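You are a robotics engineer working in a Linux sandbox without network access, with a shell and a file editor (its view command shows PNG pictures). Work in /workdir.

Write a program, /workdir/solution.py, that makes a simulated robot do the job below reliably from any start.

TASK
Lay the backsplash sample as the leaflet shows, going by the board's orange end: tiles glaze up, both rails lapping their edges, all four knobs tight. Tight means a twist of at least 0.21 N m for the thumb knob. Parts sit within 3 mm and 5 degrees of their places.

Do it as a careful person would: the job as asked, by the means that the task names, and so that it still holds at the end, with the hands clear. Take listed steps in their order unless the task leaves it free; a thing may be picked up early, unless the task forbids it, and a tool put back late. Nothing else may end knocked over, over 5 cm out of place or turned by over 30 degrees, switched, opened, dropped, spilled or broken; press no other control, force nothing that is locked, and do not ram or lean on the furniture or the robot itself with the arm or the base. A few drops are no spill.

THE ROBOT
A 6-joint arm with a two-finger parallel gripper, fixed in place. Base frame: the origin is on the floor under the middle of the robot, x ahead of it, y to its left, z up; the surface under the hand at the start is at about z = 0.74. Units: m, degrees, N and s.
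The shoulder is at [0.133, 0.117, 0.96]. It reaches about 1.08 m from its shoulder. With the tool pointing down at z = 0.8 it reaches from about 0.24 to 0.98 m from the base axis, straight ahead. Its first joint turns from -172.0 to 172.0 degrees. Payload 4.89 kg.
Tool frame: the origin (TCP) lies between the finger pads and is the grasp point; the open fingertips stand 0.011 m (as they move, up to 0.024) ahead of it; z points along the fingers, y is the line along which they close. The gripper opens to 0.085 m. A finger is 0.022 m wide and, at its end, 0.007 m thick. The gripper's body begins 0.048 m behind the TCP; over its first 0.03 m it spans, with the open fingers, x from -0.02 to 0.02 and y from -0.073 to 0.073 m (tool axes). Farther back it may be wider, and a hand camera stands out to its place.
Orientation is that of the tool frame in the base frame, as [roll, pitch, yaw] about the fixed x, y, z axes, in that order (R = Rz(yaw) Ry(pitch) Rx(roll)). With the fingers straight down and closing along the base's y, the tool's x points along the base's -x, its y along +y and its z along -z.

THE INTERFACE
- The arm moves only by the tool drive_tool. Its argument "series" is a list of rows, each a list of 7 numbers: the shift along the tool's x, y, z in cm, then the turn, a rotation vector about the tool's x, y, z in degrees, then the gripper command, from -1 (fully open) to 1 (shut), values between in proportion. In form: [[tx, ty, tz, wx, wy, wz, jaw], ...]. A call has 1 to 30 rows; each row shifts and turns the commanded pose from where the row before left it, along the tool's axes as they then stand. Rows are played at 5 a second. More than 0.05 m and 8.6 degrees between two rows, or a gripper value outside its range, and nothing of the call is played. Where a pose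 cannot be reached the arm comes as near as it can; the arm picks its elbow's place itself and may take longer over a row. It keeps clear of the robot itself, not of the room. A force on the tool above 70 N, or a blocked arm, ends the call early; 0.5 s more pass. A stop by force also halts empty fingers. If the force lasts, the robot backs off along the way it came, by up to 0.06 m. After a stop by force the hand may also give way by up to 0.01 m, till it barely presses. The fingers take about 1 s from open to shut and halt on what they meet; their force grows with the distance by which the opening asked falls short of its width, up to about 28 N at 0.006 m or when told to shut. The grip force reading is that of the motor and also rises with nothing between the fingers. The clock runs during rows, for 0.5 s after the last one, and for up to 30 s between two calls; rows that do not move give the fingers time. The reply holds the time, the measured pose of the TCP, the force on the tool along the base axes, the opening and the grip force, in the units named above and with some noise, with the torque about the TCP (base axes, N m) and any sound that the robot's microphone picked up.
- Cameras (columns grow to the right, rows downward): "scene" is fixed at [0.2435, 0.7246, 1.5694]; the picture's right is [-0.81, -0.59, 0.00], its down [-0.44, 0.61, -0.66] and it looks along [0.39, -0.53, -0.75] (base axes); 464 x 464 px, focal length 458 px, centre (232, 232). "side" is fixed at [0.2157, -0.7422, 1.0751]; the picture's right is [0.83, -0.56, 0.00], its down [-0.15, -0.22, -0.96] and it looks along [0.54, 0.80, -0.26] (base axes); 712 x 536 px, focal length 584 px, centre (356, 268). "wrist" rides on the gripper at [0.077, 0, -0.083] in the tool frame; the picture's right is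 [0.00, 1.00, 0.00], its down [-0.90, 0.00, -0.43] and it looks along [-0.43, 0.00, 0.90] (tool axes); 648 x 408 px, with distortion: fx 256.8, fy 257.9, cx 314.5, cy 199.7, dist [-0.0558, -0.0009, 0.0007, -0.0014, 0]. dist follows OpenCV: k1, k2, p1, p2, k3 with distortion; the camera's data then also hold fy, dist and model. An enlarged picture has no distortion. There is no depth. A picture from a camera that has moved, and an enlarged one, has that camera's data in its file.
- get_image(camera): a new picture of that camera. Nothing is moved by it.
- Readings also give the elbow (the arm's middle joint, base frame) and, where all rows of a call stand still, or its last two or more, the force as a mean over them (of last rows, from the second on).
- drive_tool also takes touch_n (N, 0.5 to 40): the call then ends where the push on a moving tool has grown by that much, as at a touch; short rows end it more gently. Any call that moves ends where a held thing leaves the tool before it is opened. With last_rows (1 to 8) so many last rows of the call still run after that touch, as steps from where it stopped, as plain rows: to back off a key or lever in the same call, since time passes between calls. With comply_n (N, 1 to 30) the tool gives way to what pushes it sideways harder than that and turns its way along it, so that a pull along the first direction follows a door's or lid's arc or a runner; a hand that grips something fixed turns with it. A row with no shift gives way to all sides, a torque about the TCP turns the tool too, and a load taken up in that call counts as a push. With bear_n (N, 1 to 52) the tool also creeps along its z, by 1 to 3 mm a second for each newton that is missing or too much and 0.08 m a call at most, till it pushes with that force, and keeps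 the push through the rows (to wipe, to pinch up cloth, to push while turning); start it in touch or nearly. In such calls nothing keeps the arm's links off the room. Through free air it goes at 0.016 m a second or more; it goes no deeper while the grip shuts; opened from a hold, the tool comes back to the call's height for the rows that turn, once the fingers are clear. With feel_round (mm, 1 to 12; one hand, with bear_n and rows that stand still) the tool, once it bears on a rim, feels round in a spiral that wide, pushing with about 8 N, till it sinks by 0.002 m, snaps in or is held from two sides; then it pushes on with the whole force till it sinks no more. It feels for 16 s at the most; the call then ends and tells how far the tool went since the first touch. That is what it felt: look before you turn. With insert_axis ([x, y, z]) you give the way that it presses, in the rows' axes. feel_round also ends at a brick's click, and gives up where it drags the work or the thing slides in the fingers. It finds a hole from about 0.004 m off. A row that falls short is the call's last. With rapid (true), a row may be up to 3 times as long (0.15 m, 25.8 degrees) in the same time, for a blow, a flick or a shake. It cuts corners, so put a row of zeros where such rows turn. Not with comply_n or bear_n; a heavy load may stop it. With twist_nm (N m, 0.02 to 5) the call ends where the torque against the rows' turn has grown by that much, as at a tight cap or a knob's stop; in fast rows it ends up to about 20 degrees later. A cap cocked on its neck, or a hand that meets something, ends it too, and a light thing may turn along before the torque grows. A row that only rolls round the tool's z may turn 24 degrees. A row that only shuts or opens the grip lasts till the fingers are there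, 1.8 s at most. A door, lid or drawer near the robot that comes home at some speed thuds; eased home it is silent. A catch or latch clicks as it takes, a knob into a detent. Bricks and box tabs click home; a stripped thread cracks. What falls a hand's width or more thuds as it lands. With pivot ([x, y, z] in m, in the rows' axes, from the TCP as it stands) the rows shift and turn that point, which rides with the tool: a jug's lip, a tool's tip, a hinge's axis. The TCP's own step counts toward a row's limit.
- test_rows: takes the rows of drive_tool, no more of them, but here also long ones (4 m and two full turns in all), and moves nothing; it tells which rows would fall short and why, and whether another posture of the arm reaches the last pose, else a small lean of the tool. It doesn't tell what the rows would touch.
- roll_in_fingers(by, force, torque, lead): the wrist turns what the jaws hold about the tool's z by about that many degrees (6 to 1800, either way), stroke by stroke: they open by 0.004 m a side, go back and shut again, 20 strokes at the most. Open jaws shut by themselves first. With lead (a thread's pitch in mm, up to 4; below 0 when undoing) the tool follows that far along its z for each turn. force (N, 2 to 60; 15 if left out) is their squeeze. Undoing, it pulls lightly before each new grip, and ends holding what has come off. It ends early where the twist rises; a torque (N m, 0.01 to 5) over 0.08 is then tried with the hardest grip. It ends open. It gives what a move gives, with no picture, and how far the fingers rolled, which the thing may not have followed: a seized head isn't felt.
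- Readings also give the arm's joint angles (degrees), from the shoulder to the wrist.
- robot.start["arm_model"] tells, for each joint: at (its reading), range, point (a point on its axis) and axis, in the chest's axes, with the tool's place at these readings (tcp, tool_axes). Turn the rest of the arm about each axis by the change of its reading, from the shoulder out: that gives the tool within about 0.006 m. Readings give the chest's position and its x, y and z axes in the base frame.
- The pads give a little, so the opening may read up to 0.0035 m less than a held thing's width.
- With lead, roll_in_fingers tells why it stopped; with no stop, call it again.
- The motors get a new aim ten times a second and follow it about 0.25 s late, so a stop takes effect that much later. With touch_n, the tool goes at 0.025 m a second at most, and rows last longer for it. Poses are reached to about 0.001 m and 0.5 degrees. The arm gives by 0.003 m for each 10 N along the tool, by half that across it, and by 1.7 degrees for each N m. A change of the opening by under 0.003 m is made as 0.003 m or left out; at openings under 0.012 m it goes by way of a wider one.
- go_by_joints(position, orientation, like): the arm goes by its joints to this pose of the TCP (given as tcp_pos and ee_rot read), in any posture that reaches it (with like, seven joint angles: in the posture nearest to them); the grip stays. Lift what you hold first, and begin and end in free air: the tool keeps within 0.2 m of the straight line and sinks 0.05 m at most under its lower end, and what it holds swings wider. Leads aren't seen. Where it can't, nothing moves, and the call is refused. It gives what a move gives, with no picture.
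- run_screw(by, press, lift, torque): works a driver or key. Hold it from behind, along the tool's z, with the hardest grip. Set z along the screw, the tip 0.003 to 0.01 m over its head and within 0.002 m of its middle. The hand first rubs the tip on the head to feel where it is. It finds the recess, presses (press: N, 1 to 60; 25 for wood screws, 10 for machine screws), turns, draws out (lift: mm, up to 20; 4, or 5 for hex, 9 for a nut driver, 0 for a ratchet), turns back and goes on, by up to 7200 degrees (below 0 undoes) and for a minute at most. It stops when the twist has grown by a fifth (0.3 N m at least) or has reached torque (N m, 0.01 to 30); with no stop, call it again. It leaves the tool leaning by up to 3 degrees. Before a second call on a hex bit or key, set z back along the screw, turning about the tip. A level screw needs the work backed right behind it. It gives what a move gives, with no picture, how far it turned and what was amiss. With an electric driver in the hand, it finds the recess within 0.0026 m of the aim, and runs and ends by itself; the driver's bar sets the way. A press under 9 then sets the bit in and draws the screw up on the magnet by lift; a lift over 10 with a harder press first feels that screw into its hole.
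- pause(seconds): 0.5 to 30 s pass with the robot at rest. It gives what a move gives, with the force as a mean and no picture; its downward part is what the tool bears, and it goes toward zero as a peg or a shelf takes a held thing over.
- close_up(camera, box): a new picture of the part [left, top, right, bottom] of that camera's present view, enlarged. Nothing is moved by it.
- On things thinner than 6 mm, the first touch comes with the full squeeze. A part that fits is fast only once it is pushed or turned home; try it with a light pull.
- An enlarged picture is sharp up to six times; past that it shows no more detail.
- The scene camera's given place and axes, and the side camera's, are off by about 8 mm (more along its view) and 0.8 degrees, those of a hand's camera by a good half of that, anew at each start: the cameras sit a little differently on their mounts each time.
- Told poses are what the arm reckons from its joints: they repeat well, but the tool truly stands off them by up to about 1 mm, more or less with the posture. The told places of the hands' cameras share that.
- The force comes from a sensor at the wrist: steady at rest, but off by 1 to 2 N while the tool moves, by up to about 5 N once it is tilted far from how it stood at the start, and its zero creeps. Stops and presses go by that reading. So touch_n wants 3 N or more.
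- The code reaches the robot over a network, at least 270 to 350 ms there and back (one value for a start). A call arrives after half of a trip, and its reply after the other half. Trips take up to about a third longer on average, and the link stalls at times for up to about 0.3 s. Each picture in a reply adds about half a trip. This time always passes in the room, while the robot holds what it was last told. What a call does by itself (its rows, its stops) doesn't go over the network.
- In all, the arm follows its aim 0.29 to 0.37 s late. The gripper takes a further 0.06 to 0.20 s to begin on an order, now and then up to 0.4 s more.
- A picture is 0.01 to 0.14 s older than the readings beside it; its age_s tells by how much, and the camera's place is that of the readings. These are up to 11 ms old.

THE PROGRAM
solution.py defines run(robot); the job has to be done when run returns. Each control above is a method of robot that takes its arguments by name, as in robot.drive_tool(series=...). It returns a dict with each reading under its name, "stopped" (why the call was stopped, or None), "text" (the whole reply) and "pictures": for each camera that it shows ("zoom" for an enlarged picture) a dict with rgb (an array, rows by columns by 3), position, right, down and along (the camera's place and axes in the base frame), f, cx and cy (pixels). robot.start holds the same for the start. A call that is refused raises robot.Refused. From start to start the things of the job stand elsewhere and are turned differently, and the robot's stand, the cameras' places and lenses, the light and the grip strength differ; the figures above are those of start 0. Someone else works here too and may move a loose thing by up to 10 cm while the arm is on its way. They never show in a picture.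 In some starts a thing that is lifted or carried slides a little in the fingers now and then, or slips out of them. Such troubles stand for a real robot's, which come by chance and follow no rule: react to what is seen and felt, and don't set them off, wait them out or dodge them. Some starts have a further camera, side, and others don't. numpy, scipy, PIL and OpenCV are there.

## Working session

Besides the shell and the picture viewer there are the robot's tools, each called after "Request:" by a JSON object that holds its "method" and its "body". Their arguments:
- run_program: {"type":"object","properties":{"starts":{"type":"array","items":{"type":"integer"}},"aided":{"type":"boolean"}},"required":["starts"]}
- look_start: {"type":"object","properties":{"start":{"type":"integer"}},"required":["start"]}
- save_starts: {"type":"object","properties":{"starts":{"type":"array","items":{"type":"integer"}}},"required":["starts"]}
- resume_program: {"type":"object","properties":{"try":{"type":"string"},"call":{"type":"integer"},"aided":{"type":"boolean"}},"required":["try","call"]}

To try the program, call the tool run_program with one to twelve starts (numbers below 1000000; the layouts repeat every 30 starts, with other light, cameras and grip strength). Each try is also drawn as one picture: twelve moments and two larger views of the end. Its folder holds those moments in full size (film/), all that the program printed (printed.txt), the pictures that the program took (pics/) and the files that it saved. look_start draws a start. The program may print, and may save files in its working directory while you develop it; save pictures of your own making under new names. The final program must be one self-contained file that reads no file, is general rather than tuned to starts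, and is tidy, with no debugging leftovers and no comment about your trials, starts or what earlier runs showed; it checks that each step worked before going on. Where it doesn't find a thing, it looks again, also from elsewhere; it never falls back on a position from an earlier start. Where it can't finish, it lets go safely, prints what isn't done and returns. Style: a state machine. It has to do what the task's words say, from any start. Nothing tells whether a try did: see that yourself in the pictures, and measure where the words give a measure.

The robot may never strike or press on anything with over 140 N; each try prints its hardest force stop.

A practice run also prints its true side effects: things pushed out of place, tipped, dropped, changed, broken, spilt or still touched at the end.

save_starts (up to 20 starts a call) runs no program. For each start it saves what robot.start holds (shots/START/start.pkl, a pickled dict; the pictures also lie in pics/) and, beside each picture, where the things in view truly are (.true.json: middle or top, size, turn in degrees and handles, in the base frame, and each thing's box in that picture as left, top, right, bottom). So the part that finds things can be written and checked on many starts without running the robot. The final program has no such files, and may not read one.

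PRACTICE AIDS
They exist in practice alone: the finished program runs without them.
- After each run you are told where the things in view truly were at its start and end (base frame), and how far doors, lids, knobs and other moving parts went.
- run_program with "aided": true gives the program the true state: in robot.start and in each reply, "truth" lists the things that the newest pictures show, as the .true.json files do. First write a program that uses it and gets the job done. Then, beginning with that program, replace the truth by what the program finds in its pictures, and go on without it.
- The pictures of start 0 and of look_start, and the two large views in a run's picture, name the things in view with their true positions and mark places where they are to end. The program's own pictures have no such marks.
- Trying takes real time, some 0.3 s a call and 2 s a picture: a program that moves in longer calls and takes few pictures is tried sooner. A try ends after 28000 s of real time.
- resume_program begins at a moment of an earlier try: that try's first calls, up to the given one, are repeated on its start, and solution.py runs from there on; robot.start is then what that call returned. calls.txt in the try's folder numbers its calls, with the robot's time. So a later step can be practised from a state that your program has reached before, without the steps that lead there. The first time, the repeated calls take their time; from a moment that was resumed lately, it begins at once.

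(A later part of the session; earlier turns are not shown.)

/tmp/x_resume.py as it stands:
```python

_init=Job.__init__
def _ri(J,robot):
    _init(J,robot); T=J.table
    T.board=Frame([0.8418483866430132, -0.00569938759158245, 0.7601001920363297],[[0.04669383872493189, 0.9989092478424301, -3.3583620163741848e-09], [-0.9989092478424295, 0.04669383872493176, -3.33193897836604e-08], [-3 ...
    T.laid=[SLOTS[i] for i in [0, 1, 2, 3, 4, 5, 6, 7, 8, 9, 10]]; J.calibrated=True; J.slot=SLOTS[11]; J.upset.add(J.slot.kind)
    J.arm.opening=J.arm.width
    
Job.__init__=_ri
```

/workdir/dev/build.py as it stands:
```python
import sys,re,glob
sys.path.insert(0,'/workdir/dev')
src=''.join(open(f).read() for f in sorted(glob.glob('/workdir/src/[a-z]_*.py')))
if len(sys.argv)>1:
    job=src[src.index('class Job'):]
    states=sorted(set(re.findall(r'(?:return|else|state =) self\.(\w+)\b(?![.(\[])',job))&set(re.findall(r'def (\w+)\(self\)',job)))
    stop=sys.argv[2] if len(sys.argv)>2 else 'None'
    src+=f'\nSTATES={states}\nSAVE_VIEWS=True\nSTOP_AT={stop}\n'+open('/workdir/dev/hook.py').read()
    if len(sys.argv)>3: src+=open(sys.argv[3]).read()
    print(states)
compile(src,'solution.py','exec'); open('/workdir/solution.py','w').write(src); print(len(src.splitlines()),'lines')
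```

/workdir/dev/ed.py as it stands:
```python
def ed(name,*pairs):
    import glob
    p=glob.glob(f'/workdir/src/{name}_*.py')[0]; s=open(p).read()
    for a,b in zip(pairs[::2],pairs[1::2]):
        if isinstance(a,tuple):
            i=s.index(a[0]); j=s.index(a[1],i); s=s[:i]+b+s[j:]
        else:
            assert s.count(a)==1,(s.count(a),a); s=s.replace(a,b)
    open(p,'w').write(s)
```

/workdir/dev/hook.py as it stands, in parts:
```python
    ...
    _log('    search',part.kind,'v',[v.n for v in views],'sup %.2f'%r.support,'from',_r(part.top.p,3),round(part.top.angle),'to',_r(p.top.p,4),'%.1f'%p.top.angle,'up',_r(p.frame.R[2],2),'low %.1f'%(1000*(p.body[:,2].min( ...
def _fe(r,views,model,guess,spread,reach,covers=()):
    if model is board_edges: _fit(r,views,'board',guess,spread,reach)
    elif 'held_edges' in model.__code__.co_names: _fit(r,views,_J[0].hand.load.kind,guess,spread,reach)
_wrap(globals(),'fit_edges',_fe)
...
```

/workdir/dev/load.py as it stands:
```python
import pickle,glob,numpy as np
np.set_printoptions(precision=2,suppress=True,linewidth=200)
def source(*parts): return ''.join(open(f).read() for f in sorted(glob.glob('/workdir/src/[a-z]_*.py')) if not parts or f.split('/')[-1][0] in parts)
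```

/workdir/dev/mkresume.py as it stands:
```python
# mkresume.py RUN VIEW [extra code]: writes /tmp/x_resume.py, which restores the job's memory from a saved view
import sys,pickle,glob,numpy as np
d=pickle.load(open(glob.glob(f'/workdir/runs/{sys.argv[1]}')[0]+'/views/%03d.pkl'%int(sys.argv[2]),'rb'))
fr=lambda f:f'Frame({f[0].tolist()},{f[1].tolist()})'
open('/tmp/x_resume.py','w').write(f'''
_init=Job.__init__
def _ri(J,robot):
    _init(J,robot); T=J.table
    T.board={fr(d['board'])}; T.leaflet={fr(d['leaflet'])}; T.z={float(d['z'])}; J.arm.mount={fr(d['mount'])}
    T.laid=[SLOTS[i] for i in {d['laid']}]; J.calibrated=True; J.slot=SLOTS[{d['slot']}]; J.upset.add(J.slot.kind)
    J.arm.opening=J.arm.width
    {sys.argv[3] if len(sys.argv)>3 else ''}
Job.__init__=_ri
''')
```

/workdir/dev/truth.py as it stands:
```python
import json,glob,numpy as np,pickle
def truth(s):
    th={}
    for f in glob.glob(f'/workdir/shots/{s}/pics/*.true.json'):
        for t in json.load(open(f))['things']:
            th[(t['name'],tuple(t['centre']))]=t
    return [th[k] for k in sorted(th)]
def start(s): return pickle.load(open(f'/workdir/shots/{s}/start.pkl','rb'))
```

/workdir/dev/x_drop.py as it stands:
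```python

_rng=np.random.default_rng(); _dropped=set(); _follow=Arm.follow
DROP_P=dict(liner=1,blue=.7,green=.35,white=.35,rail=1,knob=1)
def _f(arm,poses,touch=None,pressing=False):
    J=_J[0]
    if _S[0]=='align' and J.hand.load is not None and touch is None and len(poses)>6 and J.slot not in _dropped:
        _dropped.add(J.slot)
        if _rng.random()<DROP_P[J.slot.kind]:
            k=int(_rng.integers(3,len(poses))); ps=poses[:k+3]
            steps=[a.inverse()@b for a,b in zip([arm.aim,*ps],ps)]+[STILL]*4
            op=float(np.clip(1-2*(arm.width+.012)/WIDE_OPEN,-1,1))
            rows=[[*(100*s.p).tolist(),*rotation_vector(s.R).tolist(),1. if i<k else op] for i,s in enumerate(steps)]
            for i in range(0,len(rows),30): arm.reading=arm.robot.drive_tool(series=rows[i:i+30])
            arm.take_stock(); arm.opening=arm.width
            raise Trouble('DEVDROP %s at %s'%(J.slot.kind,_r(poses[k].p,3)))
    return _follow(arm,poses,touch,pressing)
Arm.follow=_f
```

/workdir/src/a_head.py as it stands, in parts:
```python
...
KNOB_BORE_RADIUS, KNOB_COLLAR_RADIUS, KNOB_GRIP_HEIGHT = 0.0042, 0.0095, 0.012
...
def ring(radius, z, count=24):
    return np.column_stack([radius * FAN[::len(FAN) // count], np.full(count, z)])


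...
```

```bash
cd /workdir && cat > /tmp/e.py <<'E'
import sys; sys.path.insert(0,'/workdir/dev')
from ed import ed
ed('a','''        return np.vstack([ring(width / 2, z) for z in (0.0, -height)])''',
'''        return np.vstack([ring(width / 2, 0.0), ring(width / 2, -KNOB_GRIP_HEIGHT), ring(KNOB_COLLAR_RADIUS, -height)])''')
E
python /tmp/e.py; sed -i "s/def _fe(r,views,model,guess,spread,reach,covers=()):/def _fe(r,views,models,guess,spread,reach):\n    model=models[0][0]/; s/elif 'held_edges' in model.__code__.co_names:/elif getattr(model,'func',None) is held_edges:/" dev/hook.py; cat dev/sim.py | head -80; grep -n "call 12[89]" runs/023_start154/log.txt | head -20
```

```text
# offline planner check: no vision, instant moves
import sys; sys.path.insert(0,'/workdir/dev')
from load import *
from truth import truth
import time
exec(source())
class FakeArm(Arm):
    def __init__(s): s.opening=WIDE_OPEN; s.pose=s.aim=Pose([.5,0,1.05],0); s.w=WIDE_OPEN; s.bad=0
    width=property(lambda s:s.w); tool=property(lambda s:s.pose)
    def follow(s,poses,touch=None,pressing=False):
        s.bad+=sum(not p.within_reach() for p in poses); s.pose=poses[-1]; return False
    def grip(s,o): s.opening=s.w=o
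    def wait(s,t): pass
    def feel_down(s,pose,beyond=0): s.pose=pose; return 0.0
    def look(s,box): return None
    def settle(s,*a): pass
import os; UPSET=float(os.environ.get('UPSET',0))
class Sim(Job):
    def __init__(s,layout,seed):
        global Arm
        s.rng=rng=np.random.default_rng(seed*100+layout); s.ev=[]; s.upset_done=set()
        A=Arm; globals()['Arm']=lambda r:FakeArm(); Job.__init__(s,None); globals()['Arm']=A
        T=s.table
        for t in truth(layout):
            n=t['name']; x,y,_=t['centre']; a=t['yaw']+(90 if t['size'][1]>t['size'][0]*1.2 else 0)
            if 'board' in n: T.board=level(x,y,.76,a).nudged([.01,0,0]); continue
            k={'blac':'liner','blue':'blue','gree':'green','whit':'white','edge':'rail','thum':'knob'}[n[:4]]
            T.loose.append(Part(k,level(x,y,.74+SIZE[k][2],a+(180*rng.integers(2) if k=='rail' else 0))))
        bx,by=T.board.p[:2]; fx=min(bx-.27,min(p.body[:,0].min() for p in T.loose)-.01)
        T.outline=np.float32([[fx,by-.72],[fx+.72,by-.72],[fx+.72,by+.68],[fx,by+.68]])
        for _ in range(200):
            T.leaflet=level(bx+rng.uniform(.18,.25),by+rng.uniform(-.1,.06),.74,rng.uniform(-8,8))
            if all(gap(T.leaflet.outer(LEAFLET_BODY),b)[0]>.01 for b in T.bodies()): break
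        while sum(p.kind=='knob' for p in T.loose)<4:
            p=Part('knob',level(bx+rng.uniform(-.25,-.14),by+rng.uniform(-.2,0),.757))
            if all(gap(p.body,b)[0]>.02 for b in T.bodies()) and gap(p.body,T.board_body())[0]>.035: T.loose.append(p)
        s.moves=sorted(rng.integers(0,6,3).tolist()) if seed else []
        s.calibrated=s.mapped=True
    def meddle(s):
        T=s.table
        for _ in range(200):
            p=T.loose[s.rng.integers(len(T.loose))]; d=s.rng.uniform(.04,.1)*heading(s.rng.uniform(0,360))
            q=Part(p.kind,Frame(p.frame.p+d,p.frame.R).nudged([0,0,0],s.rng.uniform(-20,20)*UP))
            if all(gap(q.body,b)[0]>.01 for b,_ in T.obstacles(p)) and all(T.bears(c[None],NO_SHIFT,0.0)[0] for c in q.body) and radius_of(q.frame.p)<max(.95,radius_of(p.frame.p)):
                p.frame=q.frame; return
    def upset_one(s):
        T,k=s.table,s.slot.kind; s.upset_done.add(s.slot)
        for _ in range(300):
            ups={'knob':[-UP,heading(0)],'liner':[-UP,heading(90),heading(270)],'rail':[-UP,heading(90)]}.get(k,[-UP])
            q=resting(k,attitude_of(ups[s.rng.integers(len(ups))]),*(T.board.p[:2]+s.rng.uniform(-.45,.45,2)),T.z,s.rng.uniform(0,360))
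            if all(gap(q.body,b)[0]>.002 for b,_ in T.obstacles()) and all(T.bears(c[None],NO_SHIFT,0.0)[0] for c in q.body) and radius_of(q.frame.p)<.9:
                T.loose.append(q); s.ev.append('U'+k[0]); return True
    def survey(s): s.mapped=True; return s.choose
    def pull_board(s):
        T=s.table; x,y=max(STUDS,key=lambda st:radius_of(T.board.outer([*st,0.]))); far=T.board.outer([x,y,0])
        T.board=Frame(T.board.p+(radius_of(far)-UPRIGHT_REACH+.004)*heading(bearing_of(far)+180),T.board.R); s.ev.append('pull'); return s.choose
    def review(s): s.reviewed=len(s.table.laid); return s.choose
    def inspect(s):
        p=s.plan.part
        for e in ((-.12,.12) if p.kind=='rail' else (0,)): s.hand.look_at(p.frame.outer([e,0,0]))
        p.measured=True; return s.choose
    def drag(s): s.ev.append('d'+s.plan.part.kind[0]); return Job.drag(s)
    def shove(s):
        s.ev.append('S'+s.plan.part.kind[0]); p=s.plan.part; sh=s.table.shoves(p); s.hand.shove(p); p.frame=Frame(p.frame.p+.6*sh[0],p.frame.R); p.measured=False; return s.choose
    def park(s): s.ev.append('P'+s.plan.part.kind[0]); return Job.park(s)
    def pick(s):
        p,g=s.plan.part,s.plan.grasp; s.hand.travel(grasp_pose(p,g)); s.arm.pose=grasp_pose(p,g); s.arm.opening=0; s.arm.w=g.width; s.hand.grasp=g
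        s.hand.load=Part(p.kind,s.arm.pose.inverse()@p.frame); s.table.loose.remove(p)
        return s.park if s.reserved else s.align
    def align(s):
        s.hand.travel(s.seat_pose()); s.hand.release()
        if UPSET and s.slot not in s.upset_done and s.rng.random()<UPSET and s.upset_one(): return s.choose
        s.upset_done.add(s.slot); s.table.laid.append(s.slot); s.tight.add(s.slot)
        while s.moves and s.moves[0]<len(s.table.laid): s.moves.pop(0); s.meddle()
        return s.choose
    def finish(s): s.ev.append('OK')
    def give_up(s): s.ev.append('FAIL')
def one(a):
    import io,contextlib
    t=time.time(); J=Sim(*a); o=io.StringIO()
987: 3498.2 turn_knob 16 knob call 1281
990: 3527.2 check_knob 16 knob call 1283
993: 3541.8 choose 16 knob call 1290
994: 3541.8 review 16 knob call 1290
1013: 3551.9 choose 16 knob call 1295
1014: 3551.9 check 4 green call 1295
1018: 3555.3 recover 4 green call 1297
1019: 3557.8 survey 4 green call 1298
```

```bash
cd /workdir && python dev/mkresume.py 023_start154 321 "J.tight=set(SLOTS[13:]); J.by_ribs=level(0.8171,0.0522,T.board.p[2],-93.7)" && python dev/build.py dev "lambda J: False" /tmp/x_resume.py && (OMP_NUM_THREADS=1 timeout 560 python dev/sim.py 0 1 | tail -8)
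```

```text
['align', 'approach', 'calibrate', 'check', 'check_knob', 'choose', 'drag', 'find_board', 'finish', 'give_up', 'inspect', 'lower', 'make_plan', 'map_parts', 'measure_board', 'park', 'pick', 'pull_board', 'recover', 'review', 'shove', 'survey', 'thread', 'turn_knob']
2078 lines
(22, 0) pull db Pw db dg dw dr OK   3
(23, 0) db OK   2
(24, 0) db dw OK   2
(25, 0) db Pw db dg dw OK   4
(26, 0) db dw OK   2
(27, 0) db db OK   2
(28, 0) db db dg dr OK   3
(29, 0) Pr db dw OK   4
```

Request:
{"method": "resume_program", "body": {"try": "023_start154", "call": 1290}}

```text
start 154: the program ran to its end; ended at 3598 s after 26 calls; force stops 0; side effects: none; picture: runs/024_start154/film.png
truly, at the start (base frame, m): tile sample board middle [0.818, 0.062, 0.764], turned -94.0 degrees; black liner tile middle [0.656, 0.081, 0.746], turned -4.0 degrees; blue square tile middle [0.939, 0.473, 0.746], turned 38.0 degrees; green long tile middle [0.637, 0.368, 0.746], turned -13.0 degrees; green long tile middle [0.621, 0.488, 0.746], turned -31.0 degrees; white long tile middle [0.828, 0.377, 0.746], turned 20.0 degrees; white long tile middle [0.818, 0.508, 0.746], turned 90.0 degrees; blue square tile middle [0.96, -0.318, 0.746], turned 1.0 degrees; white long tile middle [0.635, -0.296, 0.746], turned 1.0 degrees; white long tile middle [0.671, -0.41, 0.746], turned -63.0 degrees; green long tile middle [0.822, -0.288, 0.746], turned 10.0 degrees; green long tile middle [0.81, -0.401, 0.746], turned -56.0 degrees; edge rail middle [0.74, 0.298, 0.748], turned 179.0 degrees; edge rail middle [0.734, -0.205, 0.748], turned -3.0 degrees; thumb knob middle [0.644, 0.196, 0.748], turned -121.0 degrees; thumb knob middle [0.54, 0.09,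 0.748], turned -150.0 degrees
truly, at the end (base frame, m): tile sample board middle [0.817, 0.062, 0.764], turned -94.0 degrees; black liner tile middle [0.816, 0.053, 0.766], turned -94.0 degrees; blue square tile middle [0.809, -0.041, 0.766], turned 86.0 degrees; green long tile middle [0.778, -0.094, 0.766], turned -4.0 degrees; green long tile middle [0.84, 0.012, 0.766], turned -3.0 degrees; white long tile middle [0.756, -0.01, 0.766], turned 86.0 degrees; white long tile middle [0.863, -0.071, 0.766], turned -94.0 degrees; blue square tile middle [0.822, 0.145, 0.766], turned 86.0 degrees; white long tile middle [0.845, 0.089, 0.766], turned -4.0 degrees; white long tile middle [0.798, 0.202, 0.766], turned -4.0 degrees; green long tile middle [0.765, 0.121, 0.766], turned 86.0 degrees; green long tile middle [0.879, 0.169, 0.766], turned -93.0 degrees; edge rail middle [0.724, 0.057, 0.768], turned -94.0 degrees; edge rail middle [0.908, 0.045, 0.768], turned 86.0 degrees; thumb knob middle [0.904, -0.084, 0.785], turned 135.0 degrees; thumb knob middle [0.71, -0.071, 0.785], turned -171.0 degrees
The sample is laid.
```

```bash
cd /workdir && cut -c1-170 runs/024_start154/log.txt | tail -22; ls runs | tail -3; (OMP_NUM_THREADS=1 timeout 250 python dev/sim.py 0 1 | grep -vc " OK "); (UPSET=0.25 OMP_NUM_THREADS=1 timeout 300 python dev/sim.py 0 1 | cut -c1-160 | grep -v " OK " | tail -12)
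```

```text
 3542.1 survey 16 knob call 0
 3574.6 find_board 16 knob call 17
 3574.6 measure_board 16 knob call 17
 3585.8     fit board v [8, 9] sup 0.87 d [-5.25, 4.66, 0.0] [-0.0, 0.0, 0.21] at [0.816, 0.0525, 0.7604] -93.8
 3585.8     fit board v [8, 9] sup 0.90 d [-0.21, -1.04, 0.0] [-0.0, -0.0, -0.1] at [0.8161, 0.0525, 0.7604] -93.8
 3585.8 map_parts 16 knob call 21
 3585.8     loose [] leaflet [1.036, -0.028, 0.74] 5 z 0.7404
 3585.8 choose 16 knob call 21
 3585.8 review 16 knob call 21
 3594.2     fit board v [10, 11] sup 0.90 d [-0.37, -0.92, 0.0] [0.0, 0.0, -0.11] at [0.8162, 0.0526, 0.7604] -93.8
 3594.2     fit blue v [10, 11] sup 1.00 d [-0.2, 0.12, 0.0] [0.0, -0.0, -0.19] at [0.8232, 0.1452, 0.7734] -93.9
 3594.2     fit blue v [10, 11] sup 1.00 d [0.42, -0.45, 0.0] [-0.0, 0.0, -0.12] at [0.8106, -0.041, 0.7734] -93.8
 3594.2     fit knob v [10, 11] sup 0.93 d [-0.53, -0.72, 0.0] [-0.0, 0.0, -0.0] at [0.7275, 0.1888, 0.7944] -93.7
 3594.2     fit knob v [10, 11] sup 0.84 d [-0.64, -1.21, -0.0] [0.0, 0.0, -0.0] at [0.7102, -0.0705, 0.7944] -93.7
 3594.2     fit knob v [10, 11] sup 0.92 d [-0.27, -0.66, 0.0] [-0.0, -0.0, -0.0] at [0.9221, 0.1759, 0.7944] -93.7
 3594.2     fit knob v [10, 11] sup 0.92 d [-0.28, -1.16, -0.0] [-0.0, 0.0, -0.0] at [0.9049, -0.0835, 0.7944] -93.7
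 3594.2 choose 16 knob call 25
 3594.2 finish 16 knob call 25
 3598.2 END laid 17 tight 4 board [0.8171, 0.0522, 0.7604]
023_start171
023_start177
024_start154
1
2
```

```bash
cd /workdir && tail -12 dev/sim.py; rm -rf src_bak7; cp -r src src_bak7; python dev/build.py dev "lambda J: False" dev/x_drop.py | tail -1
```

```text
def one(a):
    import io,contextlib
    t=time.time(); J=Sim(*a); o=io.StringIO()
    with contextlib.redirect_stdout(o): J.run()
    return a,J.ev[-12:],J.arm.bad,sorted(set(o.getvalue().splitlines())),round(time.time()-t)
if __name__=='__main__':
    from multiprocessing import Pool
    import os; print(os.cpu_count())
    jobs=[(l,s) for s in range(int(sys.argv[1]),int(sys.argv[2])) for l in range(30)]
    with Pool() as P:
        for a,ev,bad,msg,t in P.imap(one,jobs):
            if len(jobs)<=30 or msg or bad or ev[-1]!='OK': print(a,' '.join(ev),bad or '',msg or '',t,flush=True)
2086 lines
```

Request:
{"method": "run_program", "body": {"starts": [183,189,194,199,203,208]}}

```text
start 183: the program ran to its end; ended at 5378 s after 1795 calls; force stops 0; side effects: none; picture: runs/025_start183/film.png
truly, at the start (base frame, m): tile sample board middle [0.699, 0.086, 0.764], turned 89.0 degrees; black liner tile middle [0.534, 0.157, 0.746], turned -20.0 degrees; blue square tile middle [0.955, 0.463, 0.746], turned 83.0 degrees; green long tile middle [0.523, 0.462, 0.746], turned -12.0 degrees; green long tile middle [0.569, 0.583, 0.746], turned 124.0 degrees; white long tile middle [0.682, 0.426, 0.746], turned 11.0 degrees; white long tile middle [0.704, 0.561, 0.746], turned 38.0 degrees; blue square tile middle [0.838, -0.275, 0.746], turned 145.0 degrees; white long tile middle [0.556, -0.254, 0.746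], turned 8.0 degrees; white long tile middle [0.524, -0.41, 0.746], turned 79.0 degrees; green long tile middle [0.688, -0.263, 0.746], turned 24.0 degrees; green long tile middle [0.673, -0.392, 0.746], turned -176.0 degrees; edge rail middle [0.644, 0.352, 0.748], turned -178.0 degrees; edge rail middle [0.706, -0.15, 0.748], turned -1.0 degrees; thumb knob middle [0.544, 0.279, 0.748], turned -168.0 degrees; thumb knob middle [0.46, 0.214, 0.748], turned 122.0 degrees
truly, at the end (base frame, m): tile sample board middle [0.699, 0.086, 0.764], turned 89.0 degrees; black liner tile middle [0.699, 0.096, 0.766], turned -90.0 degrees; blue square tile middle [0.699, 0.189, 0.766], turned 89.0 degrees; green long tile middle [0.753, 0.029, 0.766], turned 90.0 degrees; green long tile middle [0.672, 0.134, 0.766], turned 0.0 degrees; white long tile middle [0.644, 0.218, 0.766], turned -91.0 degrees; white long tile middle [0.754, 0.161, 0.766], turned 90.0 degrees; blue square tile middle [0.698, 0.003, 0.766], turned -90.0 degrees; white long tile middle [0.67, 0.058, 0.766], turned -1.0 degrees; white long tile middle [0.724, -0.052, 0.766], turned 180.0 degrees; green long tile middle [0.642, -0.025, 0.766], turned 90.0 degrees; green long tile middle [0.727, 0.243, 0.766], turned 179.0 degrees; edge rail middle [0.791, 0.094, 0.768], turned 90.0 degrees; edge rail middle [0.607, 0.097, 0.768], turned -91.0 degrees; thumb knob middle [0.602, 0.227, 0.785], turned 69.0 degrees; thumb knob middle [0.795, -0.035, 0.785], turned 74.0 degrees
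align: DEVDROP liner at [0.658, 0.111, 0.825]
pick: the blue part is no longer in its place
align: DEVDROP blue at [0.742, -0.168, 0.821]
align: DEVDROP blue at [0.732, 0.238, 0.821]
align: DEVDROP green at [0.644, -0.024, 0.82]
align: stopped in row 5: the held thing left the tool; the commanded pose is now the measured one
align: DEVDROP white at [0.697, 0.454, 0.821]
align: DEVDROP white at [0.637, -0.21, 0.821]
align: stopped in row 7: the held thing left the tool; the commanded pose is now the measured one
align: DEVDROP rail at [0.666, -0.148, 0.82]
align: DEVDROP rail at [0.784, 0.144, 0.827]
align: DEVDROP knob at [0.699, 0.085, 0.827]
align: DEVDROP knob at [0.736, 0.168, 0.832]
align: DEVDROP knob at [0.799, 0.112, 0.832]
make_plan: no knob part shows
make_plan: no knob part shows
make_plan: no knob part shows
make_plan: no knob part shows
make_plan: no knob part shows
make_plan: no knob part shows
make_plan: no knob part shows
make_plan: no knob part shows
make_plan: no knob part shows
align: DEVDROP knob at [0.556, 0.132, 0.832]
The sample is laid.

start 189: the program ran to its end; ended at 5011 s after 1753 calls; force stops 0; side effects: none; picture: runs/025_start189/film.png
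truly, at the start (base frame, m): tile sample board middle [0.829, 0.154, 0.764], turned -86.0 degrees; black liner tile middle [0.654, 0.266, 0.746], turned -14.0 degrees; blue square tile middle [0.987, 0.503, 0.746], turned -28.0 degrees; green long tile middle [0.596, 0.501, 0.746], turned -80.0 degrees; green long tile middle [0.672, 0.687, 0.746], turned 84.0 degrees; white long tile middle [0.688, 0.493, 0.746], turned -69.0 degrees; white long tile middle [0.818, 0.55, 0.746], turned 141.0 degrees; blue square tile middle [0.966, -0.212, 0.746], turned 81.0 degrees; white long tile middle [0.652, -0.181, 0.746], turned 0.0 degrees; white long tile middle [0.625, -0.316, 0.746], turned -104.0 degrees; green long tile middle [0.787, -0.208, 0.746], turned 21.0 degrees; green long tile middle [0.76, -0.326, 0.746], turned -51.0 degrees; edge rail middle [0.798, 0.388, 0.748], turned 179.0 degrees; edge rail middle [0.77, -0.106, 0.748], turned 1.0 degrees; thumb knob middle [0.588, 0.33, 0.748], turned -12.0 degrees; thumb knob middle [0.574, 0.259, 0.748], turned 91.0 degrees
truly, at the end (base frame, m): tile sample board middle [0.829, 0.154, 0.764], turned -86.0 degrees; black liner tile middle [0.829, 0.144, 0.766], turned -87.0 degrees; blue square tile middle [0.823, 0.237, 0.766], turned -86.0 degrees; green long tile middle [0.858, 0.107, 0.766], turned -177.0 degrees; green long tile middle [0.81, -0.006, 0.766], turned 4.0 degrees; white long tile middle [0.892, 0.026, 0.766], turned -86.0 degrees; white long tile middle [0.778, 0.074, 0.766], turned -86.0 degrees; blue square tile middle [0.835, 0.051, 0.766], turned 93.0 degrees; white long tile middle [0.854, 0.184, 0.766], turned 4.0 degrees; white long tile middle [0.792, 0.29, 0.766], turned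 4.0 degrees; green long tile middle [0.77, 0.205, 0.766], turned 94.0 degrees; green long tile middle [0.876, 0.268, 0.766], turned -87.0 degrees; edge rail middle [0.92, 0.15, 0.768], turned 93.0 degrees; edge rail middle [0.737, 0.139, 0.768], turned -87.0 degrees; thumb knob middle [0.724, 0.268, 0.785], turned 68.0 degrees; thumb knob middle [0.74, 0.008, 0.785], turned 68.0 degrees
align: DEVDROP liner at [0.715, 0.223, 0.824]
align: DEVDROP blue at [0.896, -0.066, 0.821]
make_plan: no blue part shows
make_plan: no blue part shows
align: DEVDROP blue at [0.825, 0.046, 0.821]
align: DEVDROP green at [0.852, 0.118, 0.821]
align: DEVDROP white at [0.854, 0.183, 0.82]
align: DEVDROP white at [0.761, 0.351, 0.821]
align: DEVDROP rail at [0.767, -0.065, 0.827]
make_plan: no rail part shows
inspect: the rail part isn't where it was seen
align: DEVDROP rail at [0.728, 0.097, 0.827]
align: DEVDROP knob at [0.712, 0.273, 0.827]
align: DEVDROP knob at [0.739, 0.008, 0.832]
align: DEVDROP knob at [0.802, 0.21, 0.833]
align: DEVDROP knob at [0.661, 0.053, 0.833]
The sample is laid.

start 194: the program ran to its end; ended at 5818 s after 1927 calls; force stops 0; side effects: none; picture: runs/025_start194/film.png
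truly, at the start (base frame, m): tile sample board middle [0.726, -0.004, 0.764], turned -93.0 degrees; black liner tile middle [0.534, -0.009, 0.746], turned 13.0 degrees; blue square tile middle [0.955, 0.282, 0.746], turned 61.0 degrees; green long tile middle [0.52, 0.336, 0.746], turned -136.0 degrees; green long tile middle [0.58, 0.478, 0.746], turned -74.0 degrees; white long tile middle [0.666, 0.314, 0.746], turned -11.0 degrees; white long tile middle [0.774, 0.482, 0.746], turned 42.0 degrees; blue square tile middle [0.748, -0.4, 0.746], turned 153.0 degrees; white long tile middle [0.53, -0.332, 0.746], turned 11.0 degrees; white long tile middle [0.504, -0.485, 0.746], turned 121.0 degrees; green long tile middle [0.696, -0.325, 0.746], turned -2.0 degrees; green long tile middle [0.679, -0.516, 0.746], turned -121.0 degrees; edge rail middle [0.68, 0.241, 0.748], turned -179.0 degrees; edge rail middle [0.631, -0.26, 0.748], turned 2.0 degrees; thumb knob middle [0.493, 0.188, 0.748], turned -93.0 degrees; thumb knob middle [0.539, 0.131, 0.748], turned -61.0 degrees
truly, at the end (base frame, m): tile sample board middle [0.726, -0.004, 0.764], turned -93.0 degrees; black liner tile middle [0.724, -0.014, 0.766], turned -94.0 degrees; blue square tile middle [0.72, -0.107, 0.766], turned -4.0 degrees; green long tile middle [0.75, -0.054, 0.766], turned -3.0 degrees; green long tile middle [0.674, 0.054, 0.766], turned -94.0 degrees; white long tile middle [0.774, -0.138, 0.766], turned 87.0 degrees; white long tile middle [0.754, 0.022, 0.766], turned -3.0 degrees; blue square tile middle [0.729, 0.079, 0.766], turned 177.0 degrees; white long tile middle [0.667, -0.076, 0.766], turned -93.0 degrees; white long tile middle [0.705, 0.136, 0.766],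 turned 177.0 degrees; green long tile middle [0.787, 0.103, 0.766], turned -93.0 degrees; green long tile middle [0.689, -0.16, 0.766], turned -3.0 degrees; edge rail middle [0.634, -0.01, 0.768], turned -93.0 degrees; edge rail middle [0.817, -0.02, 0.768], turned 87.0 degrees; thumb knob middle [0.83, 0.111, 0.785], turned -117.0 degrees; thumb knob middle [0.621, -0.138, 0.785], turned -13.0 degrees
align: DEVDROP liner at [0.697, -0.013, 0.823]
align: DEVDROP blue at [0.744, -0.269, 0.82]
pick: the blue part is no longer in its place
align: DEVDROP green at [0.787, 0.091, 0.821]
pick: the fingers land on something at the green part
check: the green part doesn't go into its seat
align: DEVDROP white at [0.724, 0.105, 0.821]
align: DEVDROP white at [0.643, -0.122, 0.82]
align: DEVDROP rail at [0.744, 0.113, 0.826]
align: DEVDROP rail at [0.671, 0.048, 0.827]
align: DEVDROP knob at [0.624, 0.122, 0.827]
align: DEVDROP knob at [0.591, -0.062, 0.832]
align: DEVDROP knob at [0.71, 0.008, 0.833]
make_plan: no knob part shows
make_plan: no knob part shows
make_plan: no knob part shows
inspect: a place is out of the hand camera's reach
make_plan: no knob part shows
make_plan: no knob part shows
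make_plan: no knob part shows
inspect: the knob part isn't where it was seen
make_plan: no knob part shows
inspect: a place is out of the hand camera's reach
make_plan: no knob part shows
make_plan: no knob part shows
align: DEVDROP knob at [0.722, -0.096, 0.832]
The sample is laid.

start 199: the program ran to its end; ended at 1838 s after 794 calls; force stops 0; side effects: none; picture: runs/025_start199/film.png
truly, at the start (base frame, m): tile sample board middle [0.854, 0.068, 0.764], turned -90.0 degrees; black liner tile middle [0.694, -0.005, 0.746], turned 2.0 degrees; blue square tile middle [1.051, 0.283, 0.746], turned -158.0 degrees; green long tile middle [0.657, 0.393, 0.746], turned -92.0 degrees; green long tile middle [0.666, 0.568, 0.746], turned -35.0 degrees; white long tile middle [0.854, 0.373, 0.746], turned -7.0 degrees; white long tile middle [0.896, 0.506, 0.746], turned 94.0 degrees; blue square tile middle [0.974, -0.319, 0.746], turned 68.0 degrees; white long tile middle [0.677, -0.308, 0.746], turned 8.0 degrees; white long tile middle [0.696, -0.445, 0.746], turned -111.0 degrees; green long tile middle [0.856, -0.279, 0.746], turned -1.0 degrees; green long tile middle [0.807, -0.422, 0.746], turned -86.0 degrees; edge rail middle [0.779, 0.299, 0.748], turned -179.0 degrees; edge rail middle [0.824, -0.193, 0.748], turned 1.0 degrees; thumb knob middle [0.698, 0.227, 0.748], turned -96.0 degrees; thumb knob middle [0.67, 0.148, 0.748], turned -64.0 degrees
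truly, at the end (base frame, m): tile sample board middle [0.851, 0.068, 0.764], turned -89.0 degrees; black liner tile middle [0.851, 0.058, 0.766], turned 91.0 degrees; blue square tile middle [0.852, -0.036, 0.766], turned -179.0 degrees; green long tile middle [0.905, 0.179, 0.766], turned 91.0 degrees; green long tile middle [0.879, 0.02, 0.766], turned 0.0 degrees; white long tile middle [0.878, 0.096, 0.766], turned 1.0 degrees; white long tile middle [0.817, 0.219, 0.779], turned -7.0 degrees; blue square tile middle [0.85, 0.15, 0.766], turned 91.0 degrees; white long tile middle [0.822, 0.206, 0.766], turned 1.0 degrees; white long tile middle [0.908, -0.062, 0.766], turned 91.0 degrees; green long tile middle [0.825, -0.091, 0.766], turned 1.0 degrees; green long tile middle [0.796, 0.122, 0.766], turned 91.0 degrees; edge rail middle [0.744, 0.448, 0.748], turned -105.0 degrees; edge rail middle [0.824, -0.193, 0.748], turned 1.0 degrees; thumb knob middle [0.698, 0.227, 0.748], turned -96.0 degrees; thumb knob middle [0.67, 0.148, 0.748], turned -64.0 degrees
align: DEVDROP liner at [0.701, -0.002, 0.824]
pick: the green part is no longer in its place
align: DEVDROP white at [0.817, 0.205, 0.821]
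make_plan: no white part shows
make_plan: no white part shows
make_plan: no white part shows
make_plan: no white part shows
make_plan: no white part shows
make_plan: no white part shows
make_plan: no white part shows
make_plan: no white part shows
make_plan: no white part shows
make_plan: no white part shows
make_plan: no white part shows
make_plan: no white part shows
make_plan: no white part shows
make_plan: no white part shows
Not done: 1 white, 2 rail, 4 knob

start 203: the program ran to its end; ended at 4434 s after 1552 calls; force stops 0; side effects: none; picture: runs/025_start203/film.png
truly, at the start (base frame, m): tile sample board middle [0.719, 0.062, 0.764], turned -91.0 degrees; black liner tile middle [0.572, -0.039, 0.746], turned -180.0 degrees; blue square tile middle [0.895, 0.372, 0.746], turned -125.0 degrees; green long tile middle [0.552, 0.369, 0.746], turned 10.0 degrees; green long tile middle [0.494, 0.558, 0.746], turned -63.0 degrees; white long tile middle [0.707, 0.374, 0.746], turned 12.0 degrees; white long tile middle [0.533, 0.449, 0.746], turned -3.0 degrees; blue square tile middle [0.817, -0.357, 0.746], turned 5.0 degrees; white long tile middle [0.522, -0.264, 0.746], turned -4.0 degrees; white long tile middle [0.56, -0.368, 0.746], turned 153.0 degrees; green long tile middle [0.704, -0.295, 0.746], turned -71.0 degrees; green long tile middle [0.708, -0.45, 0.746], turned 173.0 degrees; edge rail middle [0.655, 0.295, 0.748], turned -180.0 degrees; edge rail middle [0.655, -0.194, 0.748], turned 0.0 degrees; thumb knob middle [0.541, 0.201, 0.748], turned -82.0 degrees; thumb knob middle [0.505, 0.087, 0.748], turned 172.0 degrees
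truly, at the end (base frame, m): tile sample board middle [0.719, 0.062, 0.764], turned -91.0 degrees; black liner tile middle [0.718, 0.052, 0.766], turned 88.0 degrees; blue square tile middle [0.716, -0.041, 0.766], turned 179.0 degrees; green long tile middle [0.776, 0.171, 0.766], turned -92.0 degrees; green long tile middle [0.687, -0.096, 0.766], turned 179.0 degrees; white long tile middle [0.694, 0.201, 0.766], turned -1.0 degrees; white long tile middle [0.771, -0.07, 0.766], turned 89.0 degrees; blue square tile middle [0.721, 0.145, 0.766], turned -1.0 degrees; white long tile middle [0.662, -0.012, 0.766], turned 89.0 degrees; white long tile middle [0.746, 0.089, 0.766], turned 179.0 degrees; green long tile middle [0.745, 0.014, 0.766], turned -2.0 degrees; green long tile middle [0.664, 0.119, 0.766], turned -92.0 degrees; edge rail middle [0.626, 0.054, 0.768], turned -91.0 degrees; edge rail middle [0.81, 0.05, 0.768], turned 89.0 degrees; thumb knob middle [0.813, -0.08, 0.785], turned 34.0 degrees; thumb knob middle [0.618, -0.076, 0.785], turned 150.0 degrees
align: DEVDROP liner at [0.664, 0.018, 0.823]
align: DEVDROP blue at [0.724, 0.133, 0.82]
align: DEVDROP green at [0.686, -0.141, 0.82]
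align: stopped in row 20: the held thing left the tool; the commanded pose is now the measured one
align: DEVDROP green at [0.602, 0.197, 0.82]
pick: the green part is no longer in its place
align: DEVDROP white at [0.672, -0.146, 0.82]
inspect: the rail part isn't where it was seen
pick: the rail part isn't in the fingers as it should be
align: something is in the way under the hand
recover: a move was refused: row 1 steps farther than a row can; nothing moved
align: DEVDROP rail at [0.77, -0.033, 0.826]
align: DEVDROP rail at [0.622, 0.119, 0.826]
align: DEVDROP knob at [0.606, 0.129, 0.826]
align: DEVDROP knob at [0.506, 0.088, 0.814]
align: DEVDROP knob at [0.496, -0.059, 0.813]
align: DEVDROP knob at [0.72, 0.017, 0.832]
The sample is laid.

start 208: the program ran to its end; ended at 4128 s after 1442 calls; force stops 0; side effects: none; picture: runs/025_start208/film.png
truly, at the start (base frame, m): tile sample board middle [0.732, -0.006, 0.764], turned -86.0 degrees; black liner tile middle [0.548, -0.012, 0.746], turned 158.0 degrees; blue square tile middle [0.91, 0.341, 0.746], turned 46.0 degrees; green long tile middle [0.599, 0.364, 0.746], turned 167.0 degrees; green long tile middle [0.586, 0.512, 0.746], turned -118.0 degrees; white long tile middle [0.728, 0.335, 0.746], turned 6.0 degrees; white long tile middle [0.718, 0.444, 0.746], turned -94.0 degrees; blue square tile middle [0.919, -0.346, 0.746], turned 103.0 degrees; white long tile middle [0.62, -0.34, 0.746], turned -94.0 degrees; white long tile middle [0.597, -0.473, 0.746], turned 77.0 degrees; green long tile middle [0.731, -0.373, 0.746], turned 11.0 degrees; green long tile middle [0.845, -0.478, 0.746], turned 12.0 degrees; edge rail middle [0.705, 0.244, 0.748], turned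 180.0 degrees; edge rail middle [0.689, -0.239, 0.748], turned 0.0 degrees; thumb knob middle [0.54, 0.17, 0.748], turned -68.0 degrees; thumb knob middle [0.536, 0.107, 0.748], turned -40.0 degrees
truly, at the end (base frame, m): tile sample board middle [0.731, -0.006, 0.764], turned -87.0 degrees; black liner tile middle [0.732, -0.016, 0.766], turned -87.0 degrees; blue square tile middle [0.726, 0.077, 0.766], turned 3.0 degrees; green long tile middle [0.762, -0.052, 0.766], turned -177.0 degrees; green long tile middle [0.779, 0.108, 0.766], turned 93.0 degrees; white long tile middle [0.681, -0.086, 0.766], turned -87.0 degrees; white long tile middle [0.757, 0.023, 0.766], turned -177.0 degrees; blue square tile middle [0.737, -0.108, 0.766], turned 93.0 degrees; white long tile middle [0.794, -0.134, 0.766], turned 93.0 degrees; white long tile middle [0.695, 0.13, 0.766], turned -176.0 degrees; green long tile middle [0.673, 0.046, 0.766], turned 94.0 degrees; green long tile middle [0.713, -0.165, 0.766], turned 3.0 degrees; edge rail middle [0.824, -0.011, 0.768], turned 94.0 degrees; edge rail middle [0.64, -0.022, 0.768], turned -87.0 degrees; thumb knob middle [0.821, 0.12, 0.785], turned -110.0 degrees; thumb knob middle [0.837, -0.14, 0.785], turned -71.0 degrees
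align: DEVDROP liner at [0.681, -0.015, 0.824]
align: DEVDROP blue at [0.841, -0.264, 0.82]
align: DEVDROP green at [0.631, 0.283, 0.821]
align: DEVDROP white at [0.734, 0.275, 0.821]
align: stopped in row 6: the held thing left the tool; the commanded pose is now the measured one
align: the white part has slid in the fingers
align: DEVDROP rail at [0.736, 0.145, 0.827]
align: stopped in row 6: the held thing left the tool; the commanded pose is now the measured one
align: the rail part has slid in the fingers
align: DEVDROP rail at [0.647, -0.146, 0.827]
align: DEVDROP knob at [0.551, -0.097, 0.826]
align: DEVDROP knob at [0.608, -0.164, 0.833]
align: DEVDROP knob at [0.619, 0.111, 0.833]
align: DEVDROP knob at [0.809, -0.117, 0.833]
The sample is laid.
```

```bash
cd /workdir && grep -n "TROUBLE\|search\|loose " runs/025_start199/log.txt | tail -60 | cut -c1-200 | head -24; echo; grep -n -A14 "TROUBLE pick the rail part isn't in" runs/025_start203/log.txt | cut -c1-170 | head -3;  grep -n -B22 -A8 "TROUBLE recover" runs/025_start203/log.txt | cut -c1-190
```

```text
9:   72.7     loose [('white', [0.696, -0.444, 0.753], 69), ('white', [0.68, -0.308, 0.753], 10), ('white', [0.856, 0.376, 0.753], 174), ('blue', [1.052, 0.284, 0.753], 20), ('blue', [0.976, -0.32, 0.
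19:  136.1     loose [('white', [0.696, -0.444, 0.753], 69), ('white', [0.676, -0.308, 0.753], 7), ('white', [0.856, 0.376, 0.753], 174), ('blue', [1.052, 0.284, 0.753], 20), ('blue', [0.976, -0.316, 
35:  165.2 TROUBLE align DEVDROP liner at [0.701, -0.002, 0.824] w 0.0282
43:  213.9     loose [('white', [0.696, -0.444, 0.753], 69), ('blue', [0.976, -0.32, 0.753], 70), ('white', [0.676, -0.308, 0.753], 7), ('blue', [1.052, 0.284, 0.753], 20), ('white', [0.856, 0.376, 0.
48:  229.3     search liner v [35, 36, 37] sup 0.90 from [0.698, -0.004, 0.753] 95 to [0.6985, -0.0049, 0.753] 94.3 up [-0.0, 0.0, 1.0] low 0.0
190:  551.8 TROUBLE pick the green part is no longer in its place w 0.056
198:  600.5     loose [('white', [0.696, -0.444, 0.753], 69), ('white', [0.816, 0.4, 0.753], 45), ('white', [0.676, -0.308, 0.753], 7), ('white', [0.896, 0.508, 0.753], 93), ('rail', [0.828, -0.192, 0
395: 1115.3 TROUBLE align DEVDROP white at [0.817, 0.205, 0.821] w 0.0624
403: 1162.5     loose [('rail', [0.748, 0.452, 0.757], -105), ('rail', [0.828, -0.192, 0.757], 1), ('knob', [0.628, 0.082, 0.757], 0), ('knob', [0.672, 0.148, 0.757], 0), ('knob', [0.7, 0.228, 0.757],
407: 1162.5 TROUBLE make_plan no white part shows w 0.0851
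415: 1214.7     loose [('rail', [0.828, -0.192, 0.757], 1), ('rail', [0.748, 0.452, 0.757], -105), ('knob', [0.628, 0.084, 0.757], 0), ('knob', [0.7, 0.228, 0.757], 0), ('knob', [0.672, 0.15, 0.757], 
419: 1214.7 TROUBLE make_plan no white part shows w 0.0851
427: 1264.2     loose [('rail', [0.828, -0.192, 0.757], 1), ('rail', [0.748, 0.452, 0.757], -106), ('knob', [0.672, 0.15, 0.757], 0), ('knob', [0.684, -0.13, 0.757], 0), ('knob', [0.7, 0.228, 0.757], 
431: 1264.2 TROUBLE make_plan no white part shows w 0.0851
439: 1314.8     loose [('rail', [0.748, 0.452, 0.757], -106), ('rail', [0.828, -0.192, 0.757], 1), ('knob', [0.7, 0.228, 0.757], 0), ('knob', [0.672, 0.148, 0.757], 0), ('knob', [0.628, 0.082, 0.757],
443: 1314.8 TROUBLE make_plan no white part shows w 0.0851
451: 1367.1     loose [('rail', [0.748, 0.452, 0.757], -105), ('rail', [0.828, -0.192, 0.757], 1), ('knob', [0.628, 0.084, 0.757], 0), ('knob', [0.7, 0.228, 0.757], 0), ('knob', [0.684, -0.13, 0.757],
455: 1367.1 TROUBLE make_plan no white part shows w 0.0851
463: 1417.1     loose [('rail', [0.828, -0.192, 0.757], 1), ('rail', [0.748, 0.452, 0.757], -106), ('knob', [0.672, 0.15, 0.757], 0), ('knob', [0.7, 0.228, 0.757], 0), ('knob', [0.684, -0.13, 0.757], 
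467: 1417.1 TROUBLE make_plan no white part shows w 0.0851
475: 1468.2     loose [('rail', [0.748, 0.452, 0.757], -105), ('rail', [0.828, -0.192, 0.757], 1), ('knob', [0.672, 0.148, 0.757], 0), ('knob', [0.7, 0.228, 0.757], 0), ('knob', [0.628, 0.082, 0.757],
479: 1468.2 TROUBLE make_plan no white part shows w 0.0851
487: 1520.4     loose [('rail', [0.828, -0.192, 0.757], 1), ('rail', [0.748, 0.452, 0.757], -105), ('knob', [0.628, 0.084, 0.757], 0), ('knob', [0.7, 0.228, 0.757], 0), ('knob', [0.672, 0.148, 0.757],
491: 1520.4 TROUBLE make_plan no white part shows w 0.0851

481: 1624.5 TROUBLE pick the rail part isn't in the fingers as it should be w 0.0
482- 1624.5 recover 10 white call 691
483- 1626.4 survey 10 white call 692
557- 1956.7 park 10 white call 806
558- 1963.5     feel 16.56 xy [0.2, 0.1] F [0.2, 0.9, 0.9] T [-0.09, 0.02, 0.01]
559- 1973.9     feel -0.04 xy [-0.0, 0.1] F [0.4, 1.0, 0.5] T [-0.16, 0.05, 0.02]
560- 1977.6 choose 10 white call 813
561- 1977.6 make_plan 10 white call 813
562- 1977.6     plan white [0.672, -0.296, 0.753] 0.004 [-0.0, 0.0, 12.3] None []
563- 1977.6 inspect 10 white call 813
564- 1992.5     search white v [250, 251, 252] sup 0.88 from [0.672, -0.296, 0.753] 45 to [0.6716, -0.2964, 0.7526] 45.1 up [0.0, -0.0, 1.0] low 0.0
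565- 1992.5     cpu 3.4
566- 1992.5 choose 10 white call 820
567- 1992.5 make_plan 10 white call 820
568- 1992.5     plan white [0.672, -0.296, 0.753] 0.004 [-0.0, 0.0, 12.3] None []
569- 1992.5 approach 10 white call 820
570- 1992.5 pick 10 white call 820
571- 2000.0     fit white v [253] sup 1.00 d [0.19, -0.05, 0.0] [0.0, -0.0, 0.03] at [0.6718, -0.2963, 0.7526] 45.1
572- 2003.3     settle [0.09, -0.24, -0.79] max 0.34
573- 2008.0     picked white [-0.0, 0.0, 12.3] up [0.0, 0.0, 1.0] w 0.0499 [-0.0, 0.0, 12.6]
574- 2008.0 align 10 white call 826
575- 2014.2     fit white v [254] sup 0.99 d [1.01, -0.31, -0.0] [-0.0, 0.0, -0.03] at [0.6631, -0.0135, 0.8085] -91.0
576- 2014.2     fit board v [254] sup 1.00 d [-0.09, 0.07, -0.0] [-0.0, 0.0, -0.06] at [0.7193, 0.0517, 0.7596] -91.2
577- 2020.4 TROUBLE align something is in the way under the hand w 0.0499
578- 2020.4 recover 10 white call 829
579: 2022.4 TROUBLE recover a move was refused: row 1 steps farther than a row can; nothing moved w 0.0499
580- 2022.4 recover 10 white call 831
581- 2033.1     feel 17.0 xy [0.1, -0.0] F [0.1, 1.2, 1.1] T [-0.15, -0.04, 0.01]
582- 2040.6     feel 16.7 xy [0.4, -1.1] F [-0.2, 0.5, 1.0] T [-0.07, -0.11, -0.03]
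583- 2044.2 survey 10 white call 838
584- 2076.2 find_board 10 white call 855
585- 2076.2 measure_board 10 white call 855
586- 2086.7     fit board v [263, 264] sup 1.00 d [-0.87, 0.6, 0.0] [0.0, 0.0, -0.19] at [0.7192, 0.0517, 0.7596] -91.2
587- 2086.7     fit board v [263, 264] sup 1.00 d [-0.01, -0.0, 0.0] [0.0, 0.0, -0.0] at [0.7192, 0.0517, 0.7596] -91.2
```

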